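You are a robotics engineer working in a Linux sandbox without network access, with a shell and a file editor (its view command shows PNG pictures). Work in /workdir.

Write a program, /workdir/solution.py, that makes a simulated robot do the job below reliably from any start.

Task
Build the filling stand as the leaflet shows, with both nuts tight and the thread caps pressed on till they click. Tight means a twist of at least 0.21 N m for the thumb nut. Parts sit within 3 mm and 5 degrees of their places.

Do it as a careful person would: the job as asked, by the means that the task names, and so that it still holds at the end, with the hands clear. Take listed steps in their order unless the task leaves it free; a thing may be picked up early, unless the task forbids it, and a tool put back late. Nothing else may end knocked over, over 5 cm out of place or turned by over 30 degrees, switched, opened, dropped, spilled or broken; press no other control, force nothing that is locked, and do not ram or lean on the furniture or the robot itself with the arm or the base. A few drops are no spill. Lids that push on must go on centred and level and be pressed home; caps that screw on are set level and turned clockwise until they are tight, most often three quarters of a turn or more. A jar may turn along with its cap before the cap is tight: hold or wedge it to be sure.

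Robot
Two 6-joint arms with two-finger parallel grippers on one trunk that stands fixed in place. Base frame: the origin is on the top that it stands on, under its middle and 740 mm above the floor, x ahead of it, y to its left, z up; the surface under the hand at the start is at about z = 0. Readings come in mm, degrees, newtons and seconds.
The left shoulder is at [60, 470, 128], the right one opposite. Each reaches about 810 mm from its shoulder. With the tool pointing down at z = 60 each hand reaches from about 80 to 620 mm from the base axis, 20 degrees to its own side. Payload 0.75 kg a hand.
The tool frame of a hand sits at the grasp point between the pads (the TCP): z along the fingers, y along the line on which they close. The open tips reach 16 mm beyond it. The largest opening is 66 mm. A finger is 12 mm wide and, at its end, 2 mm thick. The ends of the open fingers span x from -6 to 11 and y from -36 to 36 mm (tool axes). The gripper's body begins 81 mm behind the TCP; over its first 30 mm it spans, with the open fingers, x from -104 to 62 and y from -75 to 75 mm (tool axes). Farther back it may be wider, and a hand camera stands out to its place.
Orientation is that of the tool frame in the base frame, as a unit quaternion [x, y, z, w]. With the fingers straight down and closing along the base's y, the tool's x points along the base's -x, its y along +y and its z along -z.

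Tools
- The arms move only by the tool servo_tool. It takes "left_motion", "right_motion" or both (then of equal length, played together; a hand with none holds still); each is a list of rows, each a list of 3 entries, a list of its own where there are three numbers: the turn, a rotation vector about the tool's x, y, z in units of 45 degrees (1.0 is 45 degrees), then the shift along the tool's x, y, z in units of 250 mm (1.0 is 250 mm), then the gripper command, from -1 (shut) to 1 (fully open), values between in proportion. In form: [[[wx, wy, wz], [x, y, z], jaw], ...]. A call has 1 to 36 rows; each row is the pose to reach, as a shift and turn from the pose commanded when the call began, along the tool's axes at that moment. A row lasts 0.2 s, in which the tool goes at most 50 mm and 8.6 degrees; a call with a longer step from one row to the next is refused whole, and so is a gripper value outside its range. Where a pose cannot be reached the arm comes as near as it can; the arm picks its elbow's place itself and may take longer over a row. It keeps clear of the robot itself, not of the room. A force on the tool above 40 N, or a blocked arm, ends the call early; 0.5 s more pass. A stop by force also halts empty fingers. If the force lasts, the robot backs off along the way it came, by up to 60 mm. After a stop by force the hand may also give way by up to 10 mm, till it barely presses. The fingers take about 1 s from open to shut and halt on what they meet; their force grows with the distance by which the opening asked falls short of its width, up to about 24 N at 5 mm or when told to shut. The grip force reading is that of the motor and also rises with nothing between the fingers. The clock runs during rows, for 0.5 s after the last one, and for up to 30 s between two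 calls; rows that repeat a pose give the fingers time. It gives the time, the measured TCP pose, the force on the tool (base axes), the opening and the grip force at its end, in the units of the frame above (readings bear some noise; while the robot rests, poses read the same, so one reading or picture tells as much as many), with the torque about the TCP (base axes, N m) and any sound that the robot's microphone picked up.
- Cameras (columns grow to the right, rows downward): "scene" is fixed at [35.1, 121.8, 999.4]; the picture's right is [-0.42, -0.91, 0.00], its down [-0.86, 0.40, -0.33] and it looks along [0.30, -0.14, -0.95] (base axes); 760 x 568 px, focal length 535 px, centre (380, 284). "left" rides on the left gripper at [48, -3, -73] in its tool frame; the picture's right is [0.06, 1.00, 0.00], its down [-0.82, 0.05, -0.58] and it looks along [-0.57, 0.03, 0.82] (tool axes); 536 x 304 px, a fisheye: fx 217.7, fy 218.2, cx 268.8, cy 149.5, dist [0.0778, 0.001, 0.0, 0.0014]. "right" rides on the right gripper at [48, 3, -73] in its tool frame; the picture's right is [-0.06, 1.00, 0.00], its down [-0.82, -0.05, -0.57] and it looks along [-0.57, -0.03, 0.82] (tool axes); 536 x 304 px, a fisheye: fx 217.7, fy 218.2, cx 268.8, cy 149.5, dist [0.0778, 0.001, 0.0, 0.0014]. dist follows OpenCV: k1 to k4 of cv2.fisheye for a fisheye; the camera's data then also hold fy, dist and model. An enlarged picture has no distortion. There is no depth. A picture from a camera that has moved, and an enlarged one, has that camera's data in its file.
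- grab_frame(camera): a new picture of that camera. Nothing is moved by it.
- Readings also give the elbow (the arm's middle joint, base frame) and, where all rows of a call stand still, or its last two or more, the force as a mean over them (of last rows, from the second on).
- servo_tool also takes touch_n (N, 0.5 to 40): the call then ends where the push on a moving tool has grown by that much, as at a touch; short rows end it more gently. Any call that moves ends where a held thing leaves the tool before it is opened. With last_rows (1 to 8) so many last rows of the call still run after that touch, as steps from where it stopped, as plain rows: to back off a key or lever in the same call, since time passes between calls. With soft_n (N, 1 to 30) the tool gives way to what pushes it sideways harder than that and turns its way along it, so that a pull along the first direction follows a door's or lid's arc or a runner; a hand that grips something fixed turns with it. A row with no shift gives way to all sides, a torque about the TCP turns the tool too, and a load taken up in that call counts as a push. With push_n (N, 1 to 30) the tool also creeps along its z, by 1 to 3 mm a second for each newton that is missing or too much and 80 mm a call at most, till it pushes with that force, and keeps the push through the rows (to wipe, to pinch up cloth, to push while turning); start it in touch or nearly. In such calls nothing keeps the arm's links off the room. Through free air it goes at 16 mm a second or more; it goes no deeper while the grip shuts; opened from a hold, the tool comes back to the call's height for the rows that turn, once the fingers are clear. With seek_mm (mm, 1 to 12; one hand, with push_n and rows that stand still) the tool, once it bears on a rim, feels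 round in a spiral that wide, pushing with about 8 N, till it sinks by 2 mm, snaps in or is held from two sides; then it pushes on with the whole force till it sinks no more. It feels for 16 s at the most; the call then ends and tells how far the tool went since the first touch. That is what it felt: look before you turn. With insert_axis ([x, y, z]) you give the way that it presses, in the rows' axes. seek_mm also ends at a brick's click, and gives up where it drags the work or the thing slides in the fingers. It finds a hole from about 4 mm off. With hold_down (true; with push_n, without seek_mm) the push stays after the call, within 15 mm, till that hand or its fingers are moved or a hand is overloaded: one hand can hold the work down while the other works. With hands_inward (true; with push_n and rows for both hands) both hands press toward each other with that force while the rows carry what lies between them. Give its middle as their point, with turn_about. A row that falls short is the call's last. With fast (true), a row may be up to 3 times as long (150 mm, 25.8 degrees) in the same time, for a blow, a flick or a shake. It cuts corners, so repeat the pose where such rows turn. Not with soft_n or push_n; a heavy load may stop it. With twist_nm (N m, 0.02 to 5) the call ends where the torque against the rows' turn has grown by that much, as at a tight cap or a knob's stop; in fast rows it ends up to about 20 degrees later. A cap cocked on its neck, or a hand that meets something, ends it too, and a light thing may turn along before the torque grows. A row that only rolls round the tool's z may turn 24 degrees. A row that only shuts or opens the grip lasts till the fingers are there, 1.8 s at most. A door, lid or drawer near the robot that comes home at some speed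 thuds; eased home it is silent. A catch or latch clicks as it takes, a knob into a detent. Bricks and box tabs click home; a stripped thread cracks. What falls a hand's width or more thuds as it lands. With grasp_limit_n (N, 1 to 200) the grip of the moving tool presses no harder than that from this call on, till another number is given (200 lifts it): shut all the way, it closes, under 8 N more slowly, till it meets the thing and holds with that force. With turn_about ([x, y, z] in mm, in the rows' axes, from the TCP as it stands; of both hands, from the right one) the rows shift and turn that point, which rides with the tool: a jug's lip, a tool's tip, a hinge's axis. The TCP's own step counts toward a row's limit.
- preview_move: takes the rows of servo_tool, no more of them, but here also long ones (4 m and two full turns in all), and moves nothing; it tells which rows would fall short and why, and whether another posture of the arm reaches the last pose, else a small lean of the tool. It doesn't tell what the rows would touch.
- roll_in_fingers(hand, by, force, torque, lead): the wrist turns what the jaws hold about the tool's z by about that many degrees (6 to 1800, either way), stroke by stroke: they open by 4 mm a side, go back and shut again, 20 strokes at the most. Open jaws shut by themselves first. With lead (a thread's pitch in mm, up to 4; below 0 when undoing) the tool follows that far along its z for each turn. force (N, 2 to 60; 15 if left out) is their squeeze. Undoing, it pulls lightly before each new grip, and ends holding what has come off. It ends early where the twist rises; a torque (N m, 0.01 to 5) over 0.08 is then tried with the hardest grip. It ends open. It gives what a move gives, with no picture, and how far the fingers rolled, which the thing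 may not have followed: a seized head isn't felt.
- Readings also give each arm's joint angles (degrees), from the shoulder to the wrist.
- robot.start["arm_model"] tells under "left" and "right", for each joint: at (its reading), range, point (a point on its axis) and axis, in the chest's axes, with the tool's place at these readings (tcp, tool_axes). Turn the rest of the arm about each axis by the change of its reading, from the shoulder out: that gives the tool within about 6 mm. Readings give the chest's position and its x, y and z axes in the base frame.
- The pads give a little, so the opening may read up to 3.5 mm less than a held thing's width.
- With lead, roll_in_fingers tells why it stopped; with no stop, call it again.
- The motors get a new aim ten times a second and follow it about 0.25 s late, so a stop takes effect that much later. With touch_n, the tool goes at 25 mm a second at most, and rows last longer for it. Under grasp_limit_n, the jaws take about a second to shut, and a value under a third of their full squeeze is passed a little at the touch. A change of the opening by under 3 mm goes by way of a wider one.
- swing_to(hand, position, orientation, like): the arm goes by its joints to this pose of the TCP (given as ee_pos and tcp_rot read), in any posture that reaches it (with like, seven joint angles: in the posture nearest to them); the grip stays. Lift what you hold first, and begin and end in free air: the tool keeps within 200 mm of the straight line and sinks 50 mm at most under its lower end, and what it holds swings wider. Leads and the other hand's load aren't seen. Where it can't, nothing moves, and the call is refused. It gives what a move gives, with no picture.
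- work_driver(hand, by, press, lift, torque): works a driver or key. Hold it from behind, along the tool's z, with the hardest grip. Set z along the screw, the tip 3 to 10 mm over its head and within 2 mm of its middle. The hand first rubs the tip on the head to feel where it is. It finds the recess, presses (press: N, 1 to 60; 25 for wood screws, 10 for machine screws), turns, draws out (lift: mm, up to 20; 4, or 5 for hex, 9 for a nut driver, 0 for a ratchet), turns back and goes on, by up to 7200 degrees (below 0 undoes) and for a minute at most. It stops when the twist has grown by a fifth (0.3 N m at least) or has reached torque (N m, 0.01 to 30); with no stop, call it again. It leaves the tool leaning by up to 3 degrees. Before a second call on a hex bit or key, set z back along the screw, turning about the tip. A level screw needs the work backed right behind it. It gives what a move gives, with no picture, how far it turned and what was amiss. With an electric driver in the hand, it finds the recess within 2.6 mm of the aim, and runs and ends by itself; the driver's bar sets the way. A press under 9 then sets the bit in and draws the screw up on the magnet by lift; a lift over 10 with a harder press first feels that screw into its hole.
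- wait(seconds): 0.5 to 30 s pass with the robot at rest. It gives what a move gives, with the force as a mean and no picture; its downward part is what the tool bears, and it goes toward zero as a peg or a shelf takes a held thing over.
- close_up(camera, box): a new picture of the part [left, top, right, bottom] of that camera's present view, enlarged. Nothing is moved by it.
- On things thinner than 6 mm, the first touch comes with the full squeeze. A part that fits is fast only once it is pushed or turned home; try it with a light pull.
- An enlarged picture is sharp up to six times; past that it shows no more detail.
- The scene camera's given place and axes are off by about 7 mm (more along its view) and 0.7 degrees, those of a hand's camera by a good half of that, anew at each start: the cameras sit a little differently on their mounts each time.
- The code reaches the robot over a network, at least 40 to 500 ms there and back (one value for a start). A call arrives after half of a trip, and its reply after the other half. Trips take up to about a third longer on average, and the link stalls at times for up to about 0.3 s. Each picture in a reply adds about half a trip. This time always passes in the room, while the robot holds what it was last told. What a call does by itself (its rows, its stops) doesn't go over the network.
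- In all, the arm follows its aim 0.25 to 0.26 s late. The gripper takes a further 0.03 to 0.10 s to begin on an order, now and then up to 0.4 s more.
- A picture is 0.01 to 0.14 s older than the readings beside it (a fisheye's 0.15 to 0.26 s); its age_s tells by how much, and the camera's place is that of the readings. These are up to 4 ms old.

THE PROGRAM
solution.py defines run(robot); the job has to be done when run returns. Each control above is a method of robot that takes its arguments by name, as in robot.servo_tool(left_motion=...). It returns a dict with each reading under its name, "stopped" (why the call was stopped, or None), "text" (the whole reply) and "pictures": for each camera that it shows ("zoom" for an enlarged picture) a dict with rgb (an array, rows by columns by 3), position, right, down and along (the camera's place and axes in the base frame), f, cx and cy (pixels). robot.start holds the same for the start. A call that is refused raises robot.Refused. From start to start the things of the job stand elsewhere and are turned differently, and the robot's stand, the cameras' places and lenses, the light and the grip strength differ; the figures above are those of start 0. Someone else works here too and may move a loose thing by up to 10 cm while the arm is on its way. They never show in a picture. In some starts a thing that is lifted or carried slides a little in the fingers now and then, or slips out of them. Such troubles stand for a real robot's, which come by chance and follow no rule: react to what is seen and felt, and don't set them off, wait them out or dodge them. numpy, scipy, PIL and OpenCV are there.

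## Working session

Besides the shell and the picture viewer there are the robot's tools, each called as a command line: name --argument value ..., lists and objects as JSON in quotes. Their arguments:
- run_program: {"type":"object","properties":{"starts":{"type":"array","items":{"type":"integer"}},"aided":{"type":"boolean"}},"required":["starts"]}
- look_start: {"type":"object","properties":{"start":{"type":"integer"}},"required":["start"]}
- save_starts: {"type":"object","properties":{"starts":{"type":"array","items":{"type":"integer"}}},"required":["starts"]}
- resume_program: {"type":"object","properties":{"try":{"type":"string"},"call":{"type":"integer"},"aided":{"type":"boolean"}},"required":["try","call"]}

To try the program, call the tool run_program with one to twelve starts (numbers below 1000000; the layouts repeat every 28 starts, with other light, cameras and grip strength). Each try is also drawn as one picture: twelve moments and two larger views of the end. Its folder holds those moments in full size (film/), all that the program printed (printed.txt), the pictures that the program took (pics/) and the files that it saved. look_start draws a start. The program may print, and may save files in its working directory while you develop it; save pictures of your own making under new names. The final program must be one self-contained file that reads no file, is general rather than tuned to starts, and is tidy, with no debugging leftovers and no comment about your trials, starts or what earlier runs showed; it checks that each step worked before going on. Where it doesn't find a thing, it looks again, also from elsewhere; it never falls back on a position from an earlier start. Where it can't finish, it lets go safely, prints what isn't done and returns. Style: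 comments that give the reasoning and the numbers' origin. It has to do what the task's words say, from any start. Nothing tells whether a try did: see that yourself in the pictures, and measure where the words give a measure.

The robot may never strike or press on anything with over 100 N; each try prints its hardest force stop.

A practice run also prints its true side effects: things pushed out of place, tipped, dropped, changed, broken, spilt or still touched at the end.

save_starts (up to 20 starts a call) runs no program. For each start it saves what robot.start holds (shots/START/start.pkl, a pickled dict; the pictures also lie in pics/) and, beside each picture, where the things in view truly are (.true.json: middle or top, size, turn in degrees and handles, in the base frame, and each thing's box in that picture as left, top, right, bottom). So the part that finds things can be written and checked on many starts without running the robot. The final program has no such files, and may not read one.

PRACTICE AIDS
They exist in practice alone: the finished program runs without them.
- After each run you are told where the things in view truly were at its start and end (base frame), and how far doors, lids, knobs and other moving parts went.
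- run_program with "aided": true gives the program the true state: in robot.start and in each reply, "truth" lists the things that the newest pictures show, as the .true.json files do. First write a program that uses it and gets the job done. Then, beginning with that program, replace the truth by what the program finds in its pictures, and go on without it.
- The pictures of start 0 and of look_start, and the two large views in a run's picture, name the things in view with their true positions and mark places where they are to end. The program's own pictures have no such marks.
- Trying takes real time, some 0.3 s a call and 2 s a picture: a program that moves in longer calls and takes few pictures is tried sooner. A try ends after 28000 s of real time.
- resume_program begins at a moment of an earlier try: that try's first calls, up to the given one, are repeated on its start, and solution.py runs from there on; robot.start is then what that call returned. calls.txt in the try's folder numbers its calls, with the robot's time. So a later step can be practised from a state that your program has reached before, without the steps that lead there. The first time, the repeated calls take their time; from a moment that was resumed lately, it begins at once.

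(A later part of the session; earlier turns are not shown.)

```bash
cd /workdir; ls; wc -l src/* exp/*; cat build.sh; cat src/a_geometry.py src/b_arm.py
```

```text
__pycache__
build.sh
exp
mont.py
pics
runs
shots
solution.py
src
start0
tmp
   79 src/a_geometry.py
  148 src/b_arm.py
  149 src/c_shapes.py
   68 src/d_view.py
  232 src/e_world.py
  194 src/f_find.py
   84 exp/core0.py
   44 exp/dog.py
   27 exp/e1.py
   32 exp/e2.py
   36 exp/e3.py
   48 exp/e4.py
   57 exp/off.py
   70 exp/vis0.py
 1268 total
#!/bin/bash
# ./build.sh LIMIT [extra files]: dev build; ./build.sh final: the plain program
cd /workdir
if [ "$1" = final ]; then cat src/*.py > solution.py; else L=$1; shift; (cat src/*.py "$@"; echo "DOG_LIMIT=$L"; cat exp/dog.py) > solution.py; fi
python3 -m py_compile solution.py && wc -l solution.py
"""Builds the filling stand: tray, bottles, spacers, rail, nuts, caps, funnels, strainers, lids.

The arms' readings are off by millimetres and degrees, the fits have half a millimetre of play.
So one Kalman filter holds the errors of arms and cameras together with the poses of all parts,
and is fed by fitting the parts' edges to pictures. Every step is planned against that model,
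aimed from a last close picture, and checked before the next begins. Units: mm, radians, N.
"""
import itertools

import cv2
import numpy as np
from scipy import ndimage
from scipy.spatial import ConvexHull
from scipy.spatial.transform import Rotation

DEG = np.pi / 180
X, Y, Z = np.eye(3)
norm = np.linalg.norm


class Trouble(Exception):
    """A step did not work out; the text tells what was seen or felt."""


# ------------------------------------------------------------------------------------ geometry

def turn(axis, angle):
    """Rotation matrices about axis 0, 1 or 2, for an array of angles."""
    angle = np.asarray(angle, float)
    R = np.zeros(angle.shape + (3, 3))
    i, j = (axis + 1) % 3, (axis + 2) % 3
    R[..., axis, axis] = 1
    R[..., i, i] = R[..., j, j] = np.cos(angle)
    R[..., j, i] = np.sin(angle)
    R[..., i, j] = -R[..., j, i]
    return R


def pose(p=(0, 0, 0), R=np.eye(3)):
    p = np.asarray(p, float)
    T = np.zeros(np.broadcast_shapes(p.shape[:-1], R.shape[:-2]) + (4, 4))
    T[..., :3, :3], T[..., :3, 3], T[..., 3, 3] = R, p, 1
    return T


def inv(T):
    R = np.swapaxes(T[..., :3, :3], -1, -2)
    return pose(-(R @ T[..., :3, 3:])[..., 0], R)


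def carry(T, points):
    return points @ np.swapaxes(T[..., :3, :3], -1, -2) + T[..., None, :3, 3]


def raised(T, dz):
    return pose(np.multiply.outer(dz, Z)) @ T


def from_twist(v):
    """The pose of six numbers: a shift and a rotation vector."""
    return pose(v[..., :3], Rotation.from_rotvec(v[..., 3:]).as_matrix())


def to_twist(T):
    return np.concatenate([T[..., :3, 3], Rotation.from_matrix(T[..., :3, :3]).as_rotvec()], -1)


def unit(v):
    return v / (norm(v, axis=-1, keepdims=True) + 1e-12)


def between(a, b):
    """The angle between two directions."""
    return np.arccos(np.clip(np.sum(unit(a) * unit(b), -1), -1, 1))


def pointing_down(heading, lean=0.0, roll=0.0):
    """Tool axes: the camera looks toward the heading, and the fingers lean that way."""
    return turn(2, heading) @ turn(1, -np.asarray(lean)) @ turn(0, roll) @ np.diag([-1.0, 1, -1])


# ---------------------------------------------------------------------------------------- arms

# Link lengths and joint ranges, from robot.start["arm_model"]. The ranges are cut by a few
# degrees, and the elbow's so that it never straightens (at 11 degrees), where it can't steer.
UPPER_ARM, FOREARM, HAND = np.array([59.55, 0, 300]), 300.0, 199.7
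LOWEST = np.array([-170, -95, 22, -170, -100, -170]) * DEG
HIGHEST = np.array([170, 66, 172, 170, 122, 170]) * DEG
WIDEST = 66.0
# How far each joint trails its aim (degrees; measured on slow moves): by friction against the
# way it moves, and by sag per 400 mm of the hand's lever. Arm.learn refines these as it goes.
FRICTION = np.array([0.25, 0.8, 0.45, 0.2, 0.25, 0.25]) * DEG
SAG = np.array([0, 0.7, 0.6, 0, 0, 0]) * DEG


class Arm:
    """One arm, in joint angles as they are read; World knows how these differ from the truth."""

    def __init__(self, robot, side):
        self.robot, self.side = robot, side
        self.out = 1 if side == "left" else -1
        self.shoulder = np.array([60.0, 470 * self.out, 128])
        self.load = None
        self.trail = np.c_[FRICTION, SAG, np.zeros(6)]
        self.trail_doubt = np.tile(np.diag([0.15, 0.3, 0.2]) ** 2 * DEG ** 2, (6, 1, 1))
        self.read(robot.start)
        self.opening = self.width
        self.lose_aim()

    def chain(self, q):
        """Elbow, wrist, the forearm's axes and the tool's pose."""
        swivel = turn(2, q[..., 0])
        elbow = self.shoulder + swivel @ turn(1, q[..., 1]) @ UPPER_ARM
        fore = swivel @ turn(1, q[..., 1] + q[..., 2])
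        wrist = elbow + FOREARM * fore[..., 2]
        R = fore @ turn(2, q[..., 3]) @ turn(1, q[..., 4]) @ turn(2, q[..., 5])
        return elbow, wrist, fore, pose(wrist + HAND * R[..., 2], R)

    def tool(self, q):
        return self.chain(q)[3]

    def jacobian(self, q, point=np.zeros(3)):
        """Per joint (rows), how a point of the tool shifts and how the tool turns."""
        elbow, wrist, fore, T = self.chain(q)
        pitch = (fore @ turn(2, q[..., 3]))[..., 1]
        axes = np.stack([Z + 0 * elbow, fore[..., 1], fore[..., 1], fore[..., 2], pitch, T[..., :3, 2]], -2)
        pivots = np.stack([self.shoulder + 0 * elbow] * 2 + [elbow] + [wrist] * 3, -2)
        return np.concatenate([np.cross(axes, carry(T, point[None]) - pivots), axes], -1)

    def lever(self, q):
        """The lever of the hand's weight (100 mm behind the TCP) at each joint, in 400 mm."""
        return self.jacobian(q, -100 * Z)[..., 2] / 400

    def solve(self, T, bend=1):
        """Joint angles for tool poses, elbow up, the wrist bent this way; NaN out of reach."""
        d = T[..., :3, 3] - HAND * T[..., :3, 2] - self.shoulder
        out, up = np.hypot(d[..., 0], d[..., 1]), d[..., 2]
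        upper, crank = norm(UPPER_ARM), np.arctan2(UPPER_ARM[0], UPPER_ARM[2])
        cosine = (out ** 2 + up ** 2 - upper ** 2 - FOREARM ** 2) / (2 * upper * FOREARM)
        fold = np.arccos(np.where(abs(cosine) < 1, cosine, np.nan))
        rise = np.arctan2(out, up) - np.arctan2(FOREARM * np.sin(fold), upper + FOREARM * cosine)
        swivel = np.arctan2(d[..., 1], d[..., 0])
        M = bend * turn(1, -rise - fold) @ turn(2, -swivel) @ T[..., :3, :3]
        return np.stack([swivel, rise - crank, fold + crank, np.arctan2(M[..., 1, 2], M[..., 0, 2]),
                         bend * np.arccos(np.clip(bend * M[..., 2, 2], -1, 1)),
                         np.arctan2(M[..., 2, 1], -M[..., 2, 0])], -1)

    def read(self, reply):
        """Takes in a reply. Angles come rounded to 0.1 degree, nearly a millimetre at the
        tool, so they are blended with the TCP's pose, which comes to 0.1 mm."""
        get = lambda name: np.array(reply[f"{self.side}_{name}"], float)
        q = np.delete(get("joint angles"), 2) * DEG
        q[[0, 3, 5]] *= -self.out
        T, J = self.tool(q), self.jacobian(q)
        spin = Rotation.from_quat(get("tcp_rot")) * Rotation.from_matrix(T[:3, :3].T)
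        miss = np.r_[get("ee_pos") - T[:3, 3], spin.as_rotvec()]
        weighted = J / np.repeat([0.08, 0.08 * DEG], 3) ** 2
        self.q = q + np.linalg.solve(weighted @ J.T + np.eye(6) / (0.05 * DEG) ** 2, weighted @ miss)
        self.width, self.force = float(get("gripper_width")), get("contact_force")
        self.reply = reply

    def resting_aim(self, q):
        """The aim under which the joints stay at q with no urge to either side."""
        return q + self.trail[:, 1] * self.lever(q) + self.trail[:, 2]

    def lose_aim(self):
        """Rows count from the last aim, which no reading tells: after a stop it is a guess."""
        self.aim, self.aim_known = self.resting_aim(self.q), False

    def regain_aim(self):
        """In free air, a swing to where the tool already is makes the aim known again."""
        aim = self.resting_aim(self.q)
        T = self.tool(aim)
        like = aim / DEG
        like[[0, 3, 5]] *= -self.out
        try:
            self.read(self.robot.swing_to(hand=self.side, position=T[:3, 3].tolist(),
                                          orientation=Rotation.from_matrix(T[:3, :3]).as_quat().tolist(),
                                          like=np.insert(like, 2, 0).tolist()))
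        except self.robot.Refused:
            return self.lose_aim()
        self.aim, self.aim_known = aim, not self.reply["stopped"]

    def send(self, aims, **options):
        """Plays a list of joint aims, one a row; returns why it was stopped, or None."""
        for first in range(0, len(aims), 36):
            part = np.array(aims[first:first + 36])
            steps = to_twist(inv(self.tool(self.aim)) @ self.tool(part))
            jaw = float(np.clip(2 * self.opening / WIDEST - 1, -1, 1))
            rows = [[(s[3:] / (45 * DEG)).tolist(), (s[:3] / 250).tolist(), jaw] for s in steps]
            self.read(self.robot.servo_tool(**{self.side + "_motion": rows}, **options))
            self.aim = part[-1]
            if self.reply["stopped"]:
                self.lose_aim()
                return self.reply["stopped"]
        return None

    def follow(self, path, step=36.0, **options):
        """Moves through joint waypoints at so many mm a row (a degree counts as 6 mm, which
        keeps a row under its 8.6 degrees). Each joint's aim leads by what the joint will trail."""
        path = np.vstack([self.q, path])
        fine = np.vstack([np.linspace(a, b, 12, endpoint=False) for a, b in zip(path, path[1:])] + [path[-1]])
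        T = self.tool(fine)
        moves = to_twist(inv(T[:-1]) @ T[1:])
        lengths = np.maximum(norm(moves[:, :3], axis=1), 6 / DEG * np.maximum(
            norm(moves[:, 3:], axis=1), abs(np.diff(fine, axis=0)).max(1)))
        way = np.r_[0, np.cumsum(lengths + 1e-9)]
        pace = np.ones(int(np.ceil(way[-1] / step)) + 2)
        pace[[0, -1]] = 0.35                     # easing in and out spares the grip a jerk
        marks = np.cumsum(pace) / pace.sum() * way[-1]
        q = np.stack([np.interp(marks, way, joint) for joint in fine.T], -1)
        heading = np.clip(np.gradient(np.vstack([self.q, q]), axis=0)[1:] * len(q) / (0.3 * DEG), -1, 1)
        aims = self.resting_aim(q) + self.trail[:, 0] * heading
        stopped = self.send([*aims, aims[-1], self.resting_aim(q[-1])], **options)
        if not stopped and self.aim_known:
            self.learn(aims[-1], heading[-1], abs(path[-1] - path[-2]) > 1.5 * DEG)
        return stopped

    def learn(self, aim, heading, moved):
        """Recursive least squares on how far each joint that moved has stayed behind."""
        for j, (way, lever) in enumerate(zip(heading, self.lever(self.q))):
            terms, P = np.array([way, lever, 1]), self.trail_doubt[j]
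            surprise = aim[j] - self.q[j] - terms @ self.trail[j]
            if moved[j] and abs(surprise) < 1.2 * DEG:
                gain = P @ terms / (terms @ P @ terms + (0.25 * DEG) ** 2)
                self.trail[j] += gain * surprise
                P -= np.outer(gain, terms @ P) - np.eye(3) * (0.01 * DEG) ** 2
```

```bash
cd /workdir; cat src/c_shapes.py src/d_view.py
```

```text
# -------------------------------------------------------------------------------------- shapes

class Solid:
    """A convex body as planes. Slanted planes that only touch it are added, so that the
    largest height over the planes is close to the true distance at corners too."""

    def __init__(self, points):
        self.points = np.array(points, float)
        slanted = unit(np.array([v for v in itertools.product((-1.0, 0, 1), repeat=3) if any(v)]))
        normals = np.unique(np.vstack([ConvexHull(self.points).equations[:, :3], slanted]).round(3), axis=0)
        self.normals, self.offsets = normals, (self.points @ normals.T).max(0)
        self.middle = (self.points.min(0) + self.points.max(0)) / 2
        self.radius = norm(self.points - self.middle, axis=1).max()

    def distance(self, points):
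        return (points @ self.normals.T - self.offsets).max(-1)

    def hides(self, points, eye, grown):
        """Whether the line of sight from each point to the eye passes through it."""
        here = points @ self.normals.T - self.offsets - grown
        there = self.normals @ eye - self.offsets - grown
        crossing = here / (here - there + 1e-9)
        enters, leaves = np.where(here > 0, crossing, 0).max(1), np.where(there > 0, crossing, 1).min(1)
        return (enters < leaves) & ~((here > 0) & (there > 0)).any(1)


def block(xs, ys, zs):
    return Solid(list(itertools.product(xs, ys, zs)))


def circle(r, z, x=0.0, count=16):
    a = (np.arange(count) + 0.5) * 2 * np.pi / count
    return np.c_[x + r * np.cos(a), r * np.sin(a), z + 0 * a]


def segment(a, b, spacing=4.0):
    """Edge samples are rows of a point and the piece of edge that it stands for."""
    a, b = np.array(a, float), np.array(b, float)
    count = max(3, int(norm(b - a) / spacing))
    return np.c_[a + np.outer(np.arange(count) + 0.5, b - a) / count, np.tile((b - a) / count, (count, 1))]


class Shape:
    """A part in its own axes (z up, origin under its middle): edges to see, solids to avoid.
    rings: (r, z, x); cones: (r0, z0, r1, z1, x), with outlines; boxes: three (from, to)."""

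    def __init__(self, rings=(), cones=(), boxes=(), clear=False):
        self.rings, self.cones, self.boxes, self.clear = rings, cones, boxes, clear
        self.solids = [block(*box) for box in boxes]
        self.solids += [Solid(np.vstack([circle(r0, z0, *x), circle(r1, z1, *x)])) for r0, z0, r1, z1, *x in cones]
        edges = []
        for r, z, *x in rings:
            points = circle(r, z, *x, count=max(24, int(2 * r)))
            edges.append(np.c_[points, (np.roll(points, -1, 0) - np.roll(points, 1, 0)) / 2])
        for box in boxes:
            corners = np.array(list(itertools.product(*box)), float)
            edges += [segment(a, b, 6) for a, b in itertools.combinations(corners, 2) if (a != b).sum() == 1]
        self.edges = edges
        points = np.vstack([solid.points for solid in self.solids])
        self.height, self.reach = points[:, 2].max(), norm(points[:, :2], axis=1).max()
        # Points all over the surface stand in for the part while it is carried.
        self.skin = np.vstack([e[::2, :3] for e in edges[len(rings):]] + [
            circle(r0 + t * (r1 - r0), z0 + t * (z1 - z0), *x, count=10)
            for r0, z0, r1, z1, *x in cones for t in np.linspace(0, 1, 2 + int((z1 - z0) / 30))])

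    def outlines(self, eye):
        """The two lines along which each cone turns away from the eye."""
        found = []
        for r0, z0, r1, z1, *x in self.cones:
            axis = X * sum(x)
            away = eye - axis
            cosine = (r0 + (r1 - r0) * (eye[2] - z0) / (z1 - z0)) / (norm(away[:2]) + 1e-9)
            lines = []
            for side in (1, -1) if abs(cosine) < 0.95 else ():
                out = turn(2, np.arctan2(away[1], away[0]) + side * np.arccos(cosine)) @ X
                lines.append(segment(axis + r0 * out + z0 * Z, axis + r1 * out + z1 * Z, 3))
            found.append(np.vstack(lines) if lines else np.zeros((0, 6)))
        return found

    def seen_from(self, eye):
        edges = np.vstack(self.edges + self.outlines(eye))
        for solid in () if self.clear else self.solids:
            edges = edges[~solid.hides(edges[:, :3], eye, -0.1)]
        return edges


# Sizes of the parts, measured in enlarged pictures from many sides.
POSTS, PINS, POCKETS = (-128.0, 128.0), (-104.0, 104.0), (-68.0, 0.0, 68.0)
PLATE, PIN_TOP, SHOULDER, STUD_TOP = 14.0, 38.0, 133.5, 221.3
SHAPES = {
    "leaflet": Shape(boxes=[((-210, 210), (0, 3), (0, 320))]),
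    "base": Shape(
        rings=[(r, z, x) for x in POSTS for r, z in ((8, PLATE), (8, SHOULDER), (3.5, STUD_TOP))],
        cones=[(r, z0, r, z1, x) for x in POSTS for r, z0, z1 in ((8, PLATE, SHOULDER), (4, SHOULDER, STUD_TOP))]
        + [(3, PLATE, 3, PIN_TOP - 4, x) for x in PINS],
        boxes=[((-150, 150), (-45, 45), (0, PLATE))]),
    "tray": Shape(rings=[(25.4, 22, x) for x in POCKETS] + [(3.5, 22, x) for x in PINS],
                  boxes=[((-113, 113), (-29.5, 29.5), (0, 22))]),
    "rail": Shape(rings=[(12.1, 8, x) for x in POCKETS] + [(4.5, 8, x) for x in POSTS],
                  boxes=[((-145, 145), (-20, 20), (0, 8))]),
    "bottle": Shape(rings=[(24, 1), (15.7, 135), (13, 154)], clear=True,
                    cones=[(24.5, 0, 24.5, 116), (24.5, 116, 15.7, 135), (13, 135, 13, 154)]),
    "spacer": Shape(rings=[(9, 0), (9, 50), (4.75, 50)], cones=[(9, 0, 9, 50)]),
    "nut": Shape(rings=[(13.6, 0), (13.6, 11), (4.7, 11)], cones=[(13.6, 0, 13.6, 11)]),
    "cap": Shape(rings=[(8.5, 0), (8.2, 15)], cones=[(8.5, 0, 8.5, 15)]),
    "funnel": Shape(rings=[(5, 0), (16.3, 31), (28, 53), (28, 78), (25, 78)],
                    cones=[(5, 0, 6.5, 31), (16.3, 31, 16.3, 33), (14, 33, 28, 53), (28, 53, 28, 78)]),
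    "strainer": Shape(rings=[(24.3, 0), (24.3, 8), (5.5, 18)], cones=[(24.3, 0, 24.3, 8), (5.7, 8, 5.7, 18)]),
    "lid": Shape(rings=[(29, 7), (29, 11), (7, 11), (7, 26)],
                 cones=[(24.5, 0, 24.5, 7), (29, 7, 29, 11), (7, 11, 7, 26)]),
}

# The gripper in tool axes, from side views. A finger is a wedge: its y counts from half the
# opening, and its inner face slants away from the other finger.
FINGER = np.array([[x, y, z] for z, xs, ys in ((16, (-3.5, 9.5), (0, 2)), (-28, (-21, 19), (5, 24)),
                                               (-46, (-29, 25), (7, 28)), (-72, (-21, 19), (7, 28)))
                   for x in xs for y in ys], float)
FINGERS = {side: Solid(FINGER * [1, side, 1]) for side in (1, -1)}
HAND_SOLIDS = [block((-25, 25), (-75, 75), (-100, -72)), block((-104, 30), (-28, 28), (-135, -88)),
               block((-30, 30), (-32, 32), (-225, -100))]
FOREARM_SOLID = block((-35, 35), (-40, 40), (-30, FOREARM))
UPPER_ARM_SOLID = block((-35, 85), (-50, 50), (0, 330))
# The same as balls (x, y, z, radius), to measure how far the moving arm is from the solids.
FINGER_BALLS = np.array([(x, y, z, r) for z, y, r, xs in (
    (14, 1.5, 2, (-2, 3, 8)), (8, 3, 2.5, (-4, 3, 9)), (0, 5.5, 4, (-6, 2, 9)), (-11, 9, 6, (-9, 10)),
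    (-26, 14, 10, (-11, 10)), (-45, 17, 12, (-18, 0, 15)), (-62, 17, 12, (-10, 10))) for x in xs], float)
BODY_BALLS = np.array([(x, y, -85, 17) for x in (-10, 10) for y in (-62, -38, -13, 13, 38, 62)]
                      + [(50, 0, -82, 13), (31, 0, -87, 12), (-86, 9, -113, 25), (-86, -9, -113, 25),
                         (-45, 0, -115, 25), (-10, 0, -120, 36), (0, 0, -160, 38), (0, 0, -200, 42)], float)


def arm_solids(arm, q, width):
    """Poses and solids of an arm, the fingers first."""
    elbow, _, fore, T = arm.chain(q)
    return ([(T @ pose(side * width / 2 * Y), solid) for side, solid in FINGERS.items()]
            + [(T, solid) for solid in HAND_SOLIDS]
            + [(pose(elbow, fore), FOREARM_SOLID), (pose(arm.shoulder, turn(2, q[0]) @ turn(1, q[1])), UPPER_ARM_SOLID)])


def arm_balls(arm, q, width):
    """Middles and radii of an arm's balls, the fingers first, for an array of postures."""
    elbow, wrist, _, T = arm.chain(q)
    finger = FINGER_BALLS + [0, width / 2, 0, 0]
    hand = np.vstack([finger, finger * [1, -1, 1, 1], BODY_BALLS])
    along = np.linspace(0.15, 1, 6)[:, None]
    forearm = wrist[..., None, :] + along * (elbow - wrist)[..., None, :]
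    return np.concatenate([carry(T, hand[:, :3]), forearm], -2), np.r_[hand[:, 3], [42.0] * 6]


# ------------------------------------------------------------------------------------ pictures

def camera_pose(picture):
    axes = np.array([picture["right"], picture["down"], picture["along"]]).T
    return pose(picture["position"], Rotation.from_matrix(axes).as_matrix())


def sample(image, uv):
    """Bilinear look-up of an array of pixel places; zero outside."""
    flat = np.asarray(uv, np.float32).reshape(-1, 2)
    rows = -(-len(flat) // 1024) + 1            # remap takes maps of limited width
    grid = np.resize(flat, (rows * 1024, 2)).reshape(rows, 1024, 2)
    values = cv2.remap(image, grid, None, cv2.INTER_LINEAR).reshape((-1,) + image.shape[2:])
    return values[:len(flat)].reshape(np.shape(uv)[:-1] + image.shape[2:])


class View:
    """A picture without distortion. For a hand's camera, q and width are the arm's state."""

    def __init__(self, picture, arm=None, q=None, width=None):
        self.arm, self.q, self.width = arm, q, width
        self.given = self.T = camera_pose(picture)
        self.f, self.centre = picture["f"], np.array([picture["cx"], picture["cy"]]) - 0.5
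        if "rgb" in picture:
            lab = cv2.cvtColor(np.asarray(picture["rgb"], np.float32) / 255, cv2.COLOR_RGB2Lab)
            self.lab = cv2.GaussianBlur(lab, (0, 0), 0.6)
            self.size = np.array(lab.shape[1::-1])
            # Edges as a field of doubled angles, so that their sign doesn't count. It saturates
            # at a few times the picture's grain: a clear bottle's edge counts like a dark one.
            gx, gy = cv2.Sobel(self.lab, -1, 1, 0) / 8, cv2.Sobel(self.lab, -1, 0, 1) / 8
            field = np.dstack([(gx * gx - gy * gy).sum(2), 2 * (gx * gy).sum(2)])
            strength = norm(field, axis=2, keepdims=True)
            self.faint = max(0.8, 3 * np.sqrt(np.quantile(strength[::4, ::4], 0.3)))
            self.field = field / (strength + np.float32(self.faint ** 2))

    def pixels(self, points):
        """Where points given in the camera's axes appear."""
        return points[..., :2] * (self.f / np.maximum(points[..., 2:], 1e-3)) + self.centre

    def project(self, points):
        return self.pixels((points - self.T[:3, 3]) @ self.T[:3, :3])

    def inside(self, uv):
        return ((uv > 3) & (uv < self.size - 4)).all(-1)

    def agreement(self, uv, tangents, blur):
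        """1 where an edge runs along the tangent, -1 across it, 0 on plain or busy ground."""
        field = sample(cv2.GaussianBlur(self.field, (0, 0), blur), uv)
        u, v = tangents[..., 0], tangents[..., 1]
        return (field[..., 0] * (v * v - u * u) - 2 * field[..., 1] * u * v) / (u * u + v * v + 1e-9)

    def nearest_edges(self, uv, normals, reach):
        """The way along each normal to the best edge within reach, and how clear that is."""
        steps = np.arange(-int(reach) - 2, int(reach) + 3)
        line = uv[:, None] + steps[:, None] * normals[:, None]
        along = normals[:, None, ::-1] * [1, -1]
        profile = sum(sample(self.lab, line + k * along) for k in (-1, 0, 1)) / 3
        slope = norm(profile[:, 2:] - profile[:, :-2], axis=2) / 2
        before, peak, after, steps = slope[:, :-2], slope[:, 1:-1], slope[:, 2:], steps[2:-2]
        merit = (peak >= before) * (peak > after) * np.sqrt(peak) * np.exp(-(steps / reach) ** 2)
        best = np.arange(len(uv)), merit.argmax(1)
        before, peak, after = before[best], peak[best], after[best]
        way = steps[best[1]] + np.clip((before - after) / np.minimum(2 * (before - 2 * peak + after), -1e-6), -1, 1)
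        field = sample(self.field, uv + way[:, None] * normals)
        clear = field[:, 0] * (normals[:, 0] ** 2 - normals[:, 1] ** 2) + 2 * field[:, 1] * normals.prod(1)
        return way, np.maximum(clear, 0) ** 2 * (merit[best] > 0)
```

```bash
cd /workdir; cat src/e_world.py
```

```text
# --------------------------------------------------------------------------------------- world

def spread(xy, z, tilt, spin=0.0):
    """Standard deviations of a pose's six numbers, from millimetres and degrees."""
    return np.array([xy, xy, z, tilt * DEG, tilt * DEG, spin * DEG])


# An arm's readings are off by a constant in each joint (most at the wrist), by a sag that grows
# with the lever, and by a small rest that changes over some 40 degrees of travel.
OFFSET_DOUBT = np.array([1.0, 1.0, 1.0, 1.5, 2.0, 2.0]) * DEG
SAG_DOUBT, DRIFT_DOUBT, DRIFT_LENGTH = np.full(6, 0.4 * DEG), np.full(6, 0.1 * DEG), 40 * DEG
MOUNT_DOUBT, SCENE_DOUBT = spread(2.5, 4, 0.35, 0.35), spread(6, 10, 0.6, 0.6)


class Part:
    """A thing whose pose is a part of the filter's state. It rests on the table (holder None),
    on another part, or in an arm's hand, and T is its pose on that holder."""

    def __init__(self, kind, slots, colour=None):
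        self.kind, self.shape, self.slots, self.colour = kind, SHAPES[kind], slots, colour
        self.name = f"{colour} {kind}" if colour else kind
        self.holder, self.T, self.seat = None, None, None


class World:
    """The Kalman filter over the errors of arms and cameras and the poses of all parts."""

    def __init__(self, arms, start):
        self.arms, self.parts, self.dice = arms, [], np.random.default_rng(0)
        self.x, self.P = np.zeros(0), np.zeros((0, 0))
        self.scene = self.new_slots(SCENE_DOUBT)
        self.errors, self.mounts, self.drifted_at = {}, {}, {}
        for arm in arms:
            self.errors[arm] = [self.new_slots(d) for d in (OFFSET_DOUBT, SAG_DOUBT, DRIFT_DOUBT, MOUNT_DOUBT)]
            self.mounts[arm] = inv(arm.tool(arm.q)) @ camera_pose(start["pictures"][arm.side])
            self.drifted_at[arm] = arm.q

    def new_slots(self, doubt):
        slots = len(self.x) + np.arange(6)
        self.x, self.P = np.pad(self.x, (0, 6)), np.pad(self.P, (0, 6))
        self.P[slots, slots] = doubt ** 2
        return slots

    def add(self, kind, T, doubt, colour=None):
        part = Part(kind, self.new_slots(doubt), colour)
        self.put(part, T, doubt)
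        self.parts.append(part)
        return part

    def put(self, part, T, doubt, holder=None):
        """Starts the part's estimate anew, at a pose on its holder."""
        part.T, part.holder = T, holder
        self.x[part.slots] = self.P[part.slots] = self.P[:, part.slots] = 0
        self.P[part.slots, part.slots] = doubt ** 2

    def unsettle(self, part, doubt):
        self.P[part.slots, part.slots] += doubt ** 2

    def true_joints(self, arm, q, x=None):
        x = self.x if x is None else x
        offset, sag, drift, _ = self.errors[arm]
        return q + x[..., offset] + x[..., drift] + x[..., sag] * arm.lever(q)

    def read_joints(self, arm, q):
        """What the joints must read so as truly to be at q."""
        return 2 * q - self.true_joints(arm, 2 * q - self.true_joints(arm, q))

    def tool(self, arm, q=None, x=None):
        return arm.tool(self.true_joints(arm, arm.q if q is None else q, x))

    def camera(self, view, x):
        if view.arm is None:
            return view.given @ from_twist(x[..., self.scene])
        return self.tool(view.arm, view.q, x) @ self.mounts[view.arm] @ from_twist(x[..., self.errors[view.arm][3]])

    def on_holder(self, part, x=None):
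        return part.T @ from_twist((self.x if x is None else x)[..., part.slots])

    def where(self, part, x=None):
        T = self.on_holder(part, x)
        if isinstance(part.holder, Arm):
            return self.tool(part.holder, None, x) @ T
        return self.where(part.holder, x) @ T if part.holder else T

    def view(self, picture, arm=None):
        if arm is None:
            view = View(picture)
        else:
            # The camera's place is read more finely than the tool's, and at the picture's time.
            q = arm.q
            for _ in range(2):
                T = arm.tool(q)
                miss = to_twist(inv(T) @ camera_pose(picture) @ inv(self.mounts[arm])).reshape(2, 3) @ T[:3, :3].T
                weighted = arm.jacobian(q) * np.repeat([1, 100.0 ** 2], 3)
                q = q + np.linalg.solve(weighted @ arm.jacobian(q).T + 25 * np.eye(6), weighted @ miss.ravel())
            arm.q = q
            view = View(picture, arm, q, arm.width)
        view.T = self.camera(view, self.x)
        view.screens = [solid for other in self.arms
                        for solid in arm_solids(other, self.true_joints(other, other.q), other.width)[:2 if other is arm else None]]
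        return view

    def solids(self, parts, x=None):
        return [(T, solid) for part in parts for T in [self.where(part, x)] for solid in part.shape.solids]

    def visible(self, view, points, x=None, but=()):
        """Which points (base frame) are in the picture and behind no arm or opaque part."""
        x = self.x if x is None else x
        eye, screens = view.T[:3, 3], view.screens
        if view.arm:
            screens = arm_solids(view.arm, self.true_joints(view.arm, view.q, x), view.width)[:2] + [
                (T, solid) for T, solid in screens if solid not in FINGERS.values()]
        seen = view.inside(view.project(points))
        rays = unit(points - eye)
        opaque = self.solids([p for p in self.parts if not p.shape.clear and p not in but], x)
        # The arms are grown a little, as their edges must not be taken for those of a part.
        for grown, solids in ((1.0, screens), (-0.1, opaque)):
            for T, solid in solids:
                to = carry(T, solid.middle[None])[0] - eye
                near = np.flatnonzero(seen & (to @ to - (rays @ to) ** 2 < (solid.radius + 2) ** 2))
                if len(near):
                    back = inv(T)
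                    seen[near] = ~solid.hides(carry(back, points[near]), carry(back, eye[None])[0], grown)
        return seen

    def edges(self, view, parts, x):
        """Each part's edge samples that this view should show."""
        view.T = self.camera(view, x)
        poses = [self.where(part, x) for part in parts]
        edges = [part.shape.seen_from((inv(T) @ view.T)[:3, 3]) for part, T in zip(parts, poses)]
        seen = self.visible(view, np.vstack([carry(T, e[:, :3]) for T, e in zip(poses, edges)]), x)
        return [e[s] for e, s in zip(edges, np.split(seen, np.cumsum([len(e) for e in edges])))]

    def relative(self, view, parts, x):
        back = inv(self.camera(view, x))
        return np.stack([back @ self.where(part, x) for part in parts], -3)

    def linearise(self, view, parts, x):
        """The parts' poses in the camera's axes, and how their twists depend on the state."""
        T = self.relative(view, parts, np.vstack([x, x + 1e-5 * np.eye(len(x))]))
        D = inv(T[0]) @ T[1:] / 1e-5
        H = np.concatenate([D[..., :3, 3], (D[..., [2, 0, 1], [1, 2, 0]] - D[..., [1, 2, 0], [2, 0, 1]]) / 2], -1)
        return T[0], H.reshape(len(x), -1).T

    def drift(self, view):
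        slots = self.errors[view.arm][2]
        kept = np.exp(-norm(view.q - self.drifted_at[view.arm]) / DRIFT_LENGTH)
        self.drifted_at[view.arm] = view.q
        self.x[slots] *= kept
        self.P[slots] *= kept
        self.P[:, slots] *= kept
        self.P[slots, slots] += (1 - kept ** 2) * DRIFT_DOUBT ** 2

    def rough_fit(self, view, parts):
        """Where the state's doubt spans more than a few pixels, the nearest edges are the wrong
        ones. So states are drawn within that doubt and bred on ever sharper edge fields."""
        H = self.linearise(view, parts, self.x)[1]
        scale = np.tile([1, 1, 1, 100, 100, 100], len(parts))[:, None] * H
        sizes, ways = np.linalg.eigh(scale @ self.P @ scale.T)
        modes = (self.P @ scale.T @ ways[:, sizes > 0.01] / np.sqrt(sizes[sizes > 0.01])).T
        edges = self.edges(view, parts, self.x)
        thin = 1 + sum(map(len, edges)) // 220
        edges = [e[::thin] for e in edges]

        def pixels(draws, ahead=0.0):
            T = self.relative(view, parts, self.x + draws @ modes)
            return np.hstack([view.pixels(carry(T[:, i], e[:, :3] + ahead * e[:, 3:])) for i, e in enumerate(edges)])

        best = np.zeros((1, len(modes)))
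        uv = pixels(best)
        if uv.shape[1] < 8 or not len(modes):
            return self.x
        tangents = pixels(best, 1.0) - uv
        weight = np.minimum(norm(tangents, axis=-1), 4)
        doubt = np.median(norm(pixels(self.dice.normal(size=(30, len(modes)))) - uv, axis=-1))
        jitter = 1.3
        while jitter * doubt > 1.6:
            count = 1200 if len(best) == 1 and doubt > 8 else 400
            draws = np.vstack([best, np.resize(best, (count, len(modes))) + jitter * self.dice.normal(size=(count, len(modes)))])
            blur = max(1.0, jitter * doubt / 8)
            merit = (view.agreement(pixels(draws), tangents, blur) * weight).sum(1) / weight.sum()
            merit -= 0.004 * merit.max() * (draws ** 2).sum(1) * min(1, 6 / len(modes))
            best, jitter = draws[np.argsort(-merit)[:25]], jitter * 0.5
        return self.x + best[0] @ modes

    def fit(self, view, parts, least=0.0):
        """Fits the parts' edges to the picture. Gives each part's share of edges that were found
        (NaN if it is out of sight), and keeps the result unless a share is under `least`."""
        if view.arm:
            self.drift(view)
        x = self.rough_fit(view, parts)
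        for step, reach in enumerate((5, 4, 3, 2.5, 2, 2)):
            if step % 2 == 0:
                edges = self.edges(view, parts, x)
                H = self.linearise(view, parts, x)[1]
                PH = self.P @ H.T
            information, pull, shares = np.zeros((len(H), len(H))), np.zeros(len(H)), np.full(len(parts), np.nan)
            for i, (T, e) in enumerate(zip(self.relative(view, parts, x), edges)):
                if len(e) < 8:
                    continue
                rows, way, weight, shares[i] = self.measure(view, T, e, reach)
                own = slice(6 * i, 6 * i + 6)
                information[own, own] = rows.T @ (rows * weight[:, None])
                pull[own] = rows.T @ (weight * (way + rows @ H[own] @ (x - self.x)))
            gain = PH @ np.linalg.inv(np.eye(len(H)) + information @ H @ PH)
            x = self.x + gain @ pull
        if not (shares < least).any():
            self.x, self.P = x, self.P - gain @ information @ PH.T
            self.P = (self.P + self.P.T) / 2
        view.T = self.camera(view, self.x)
        return shares

    @staticmethod
    def measure(view, T, edges, reach):
        """Per edge sample: how a twist of the part moves it across the edge, how far off the
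        edge was found, and the weight of that. Then the share of samples that lie on an edge."""
        points = carry(T, edges[:, :3])
        uv = view.pixels(points)
        tangents = view.pixels(points + edges[:, 3:] @ T[:3, :3].T) - uv
        normals = unit(tangents[:, ::-1] * [1, -1])
        zoom = view.f / points[:, 2:]
        across = (np.c_[normals, -(normals * points[:, :2]).sum(1) / points[:, 2]] * zoom) @ T[:3, :3]
        way, clear = view.nearest_edges(uv, normals, reach)
        # An edge is placed to 0.4 pixels and the model is true to 0.2 mm. Neighbouring samples
        # err alike, so a part counts as 25 independent ones at the most.
        noise = 0.4 ** 2 + (0.2 * zoom[:, 0]) ** 2
        length = np.minimum(norm(tangents, axis=1) / 6, 1)
        weight = length * clear / (1 + way ** 2 / (noise * reach)) ** 2
        share = (length * np.minimum(2 * clear, 1) * (way ** 2 < 5 * noise)).sum() / length.sum()
        return np.c_[across, np.cross(edges[:, :3], across)], way, weight * min(1, 25 / (weight.sum() + 1e-9)) / noise, share
```

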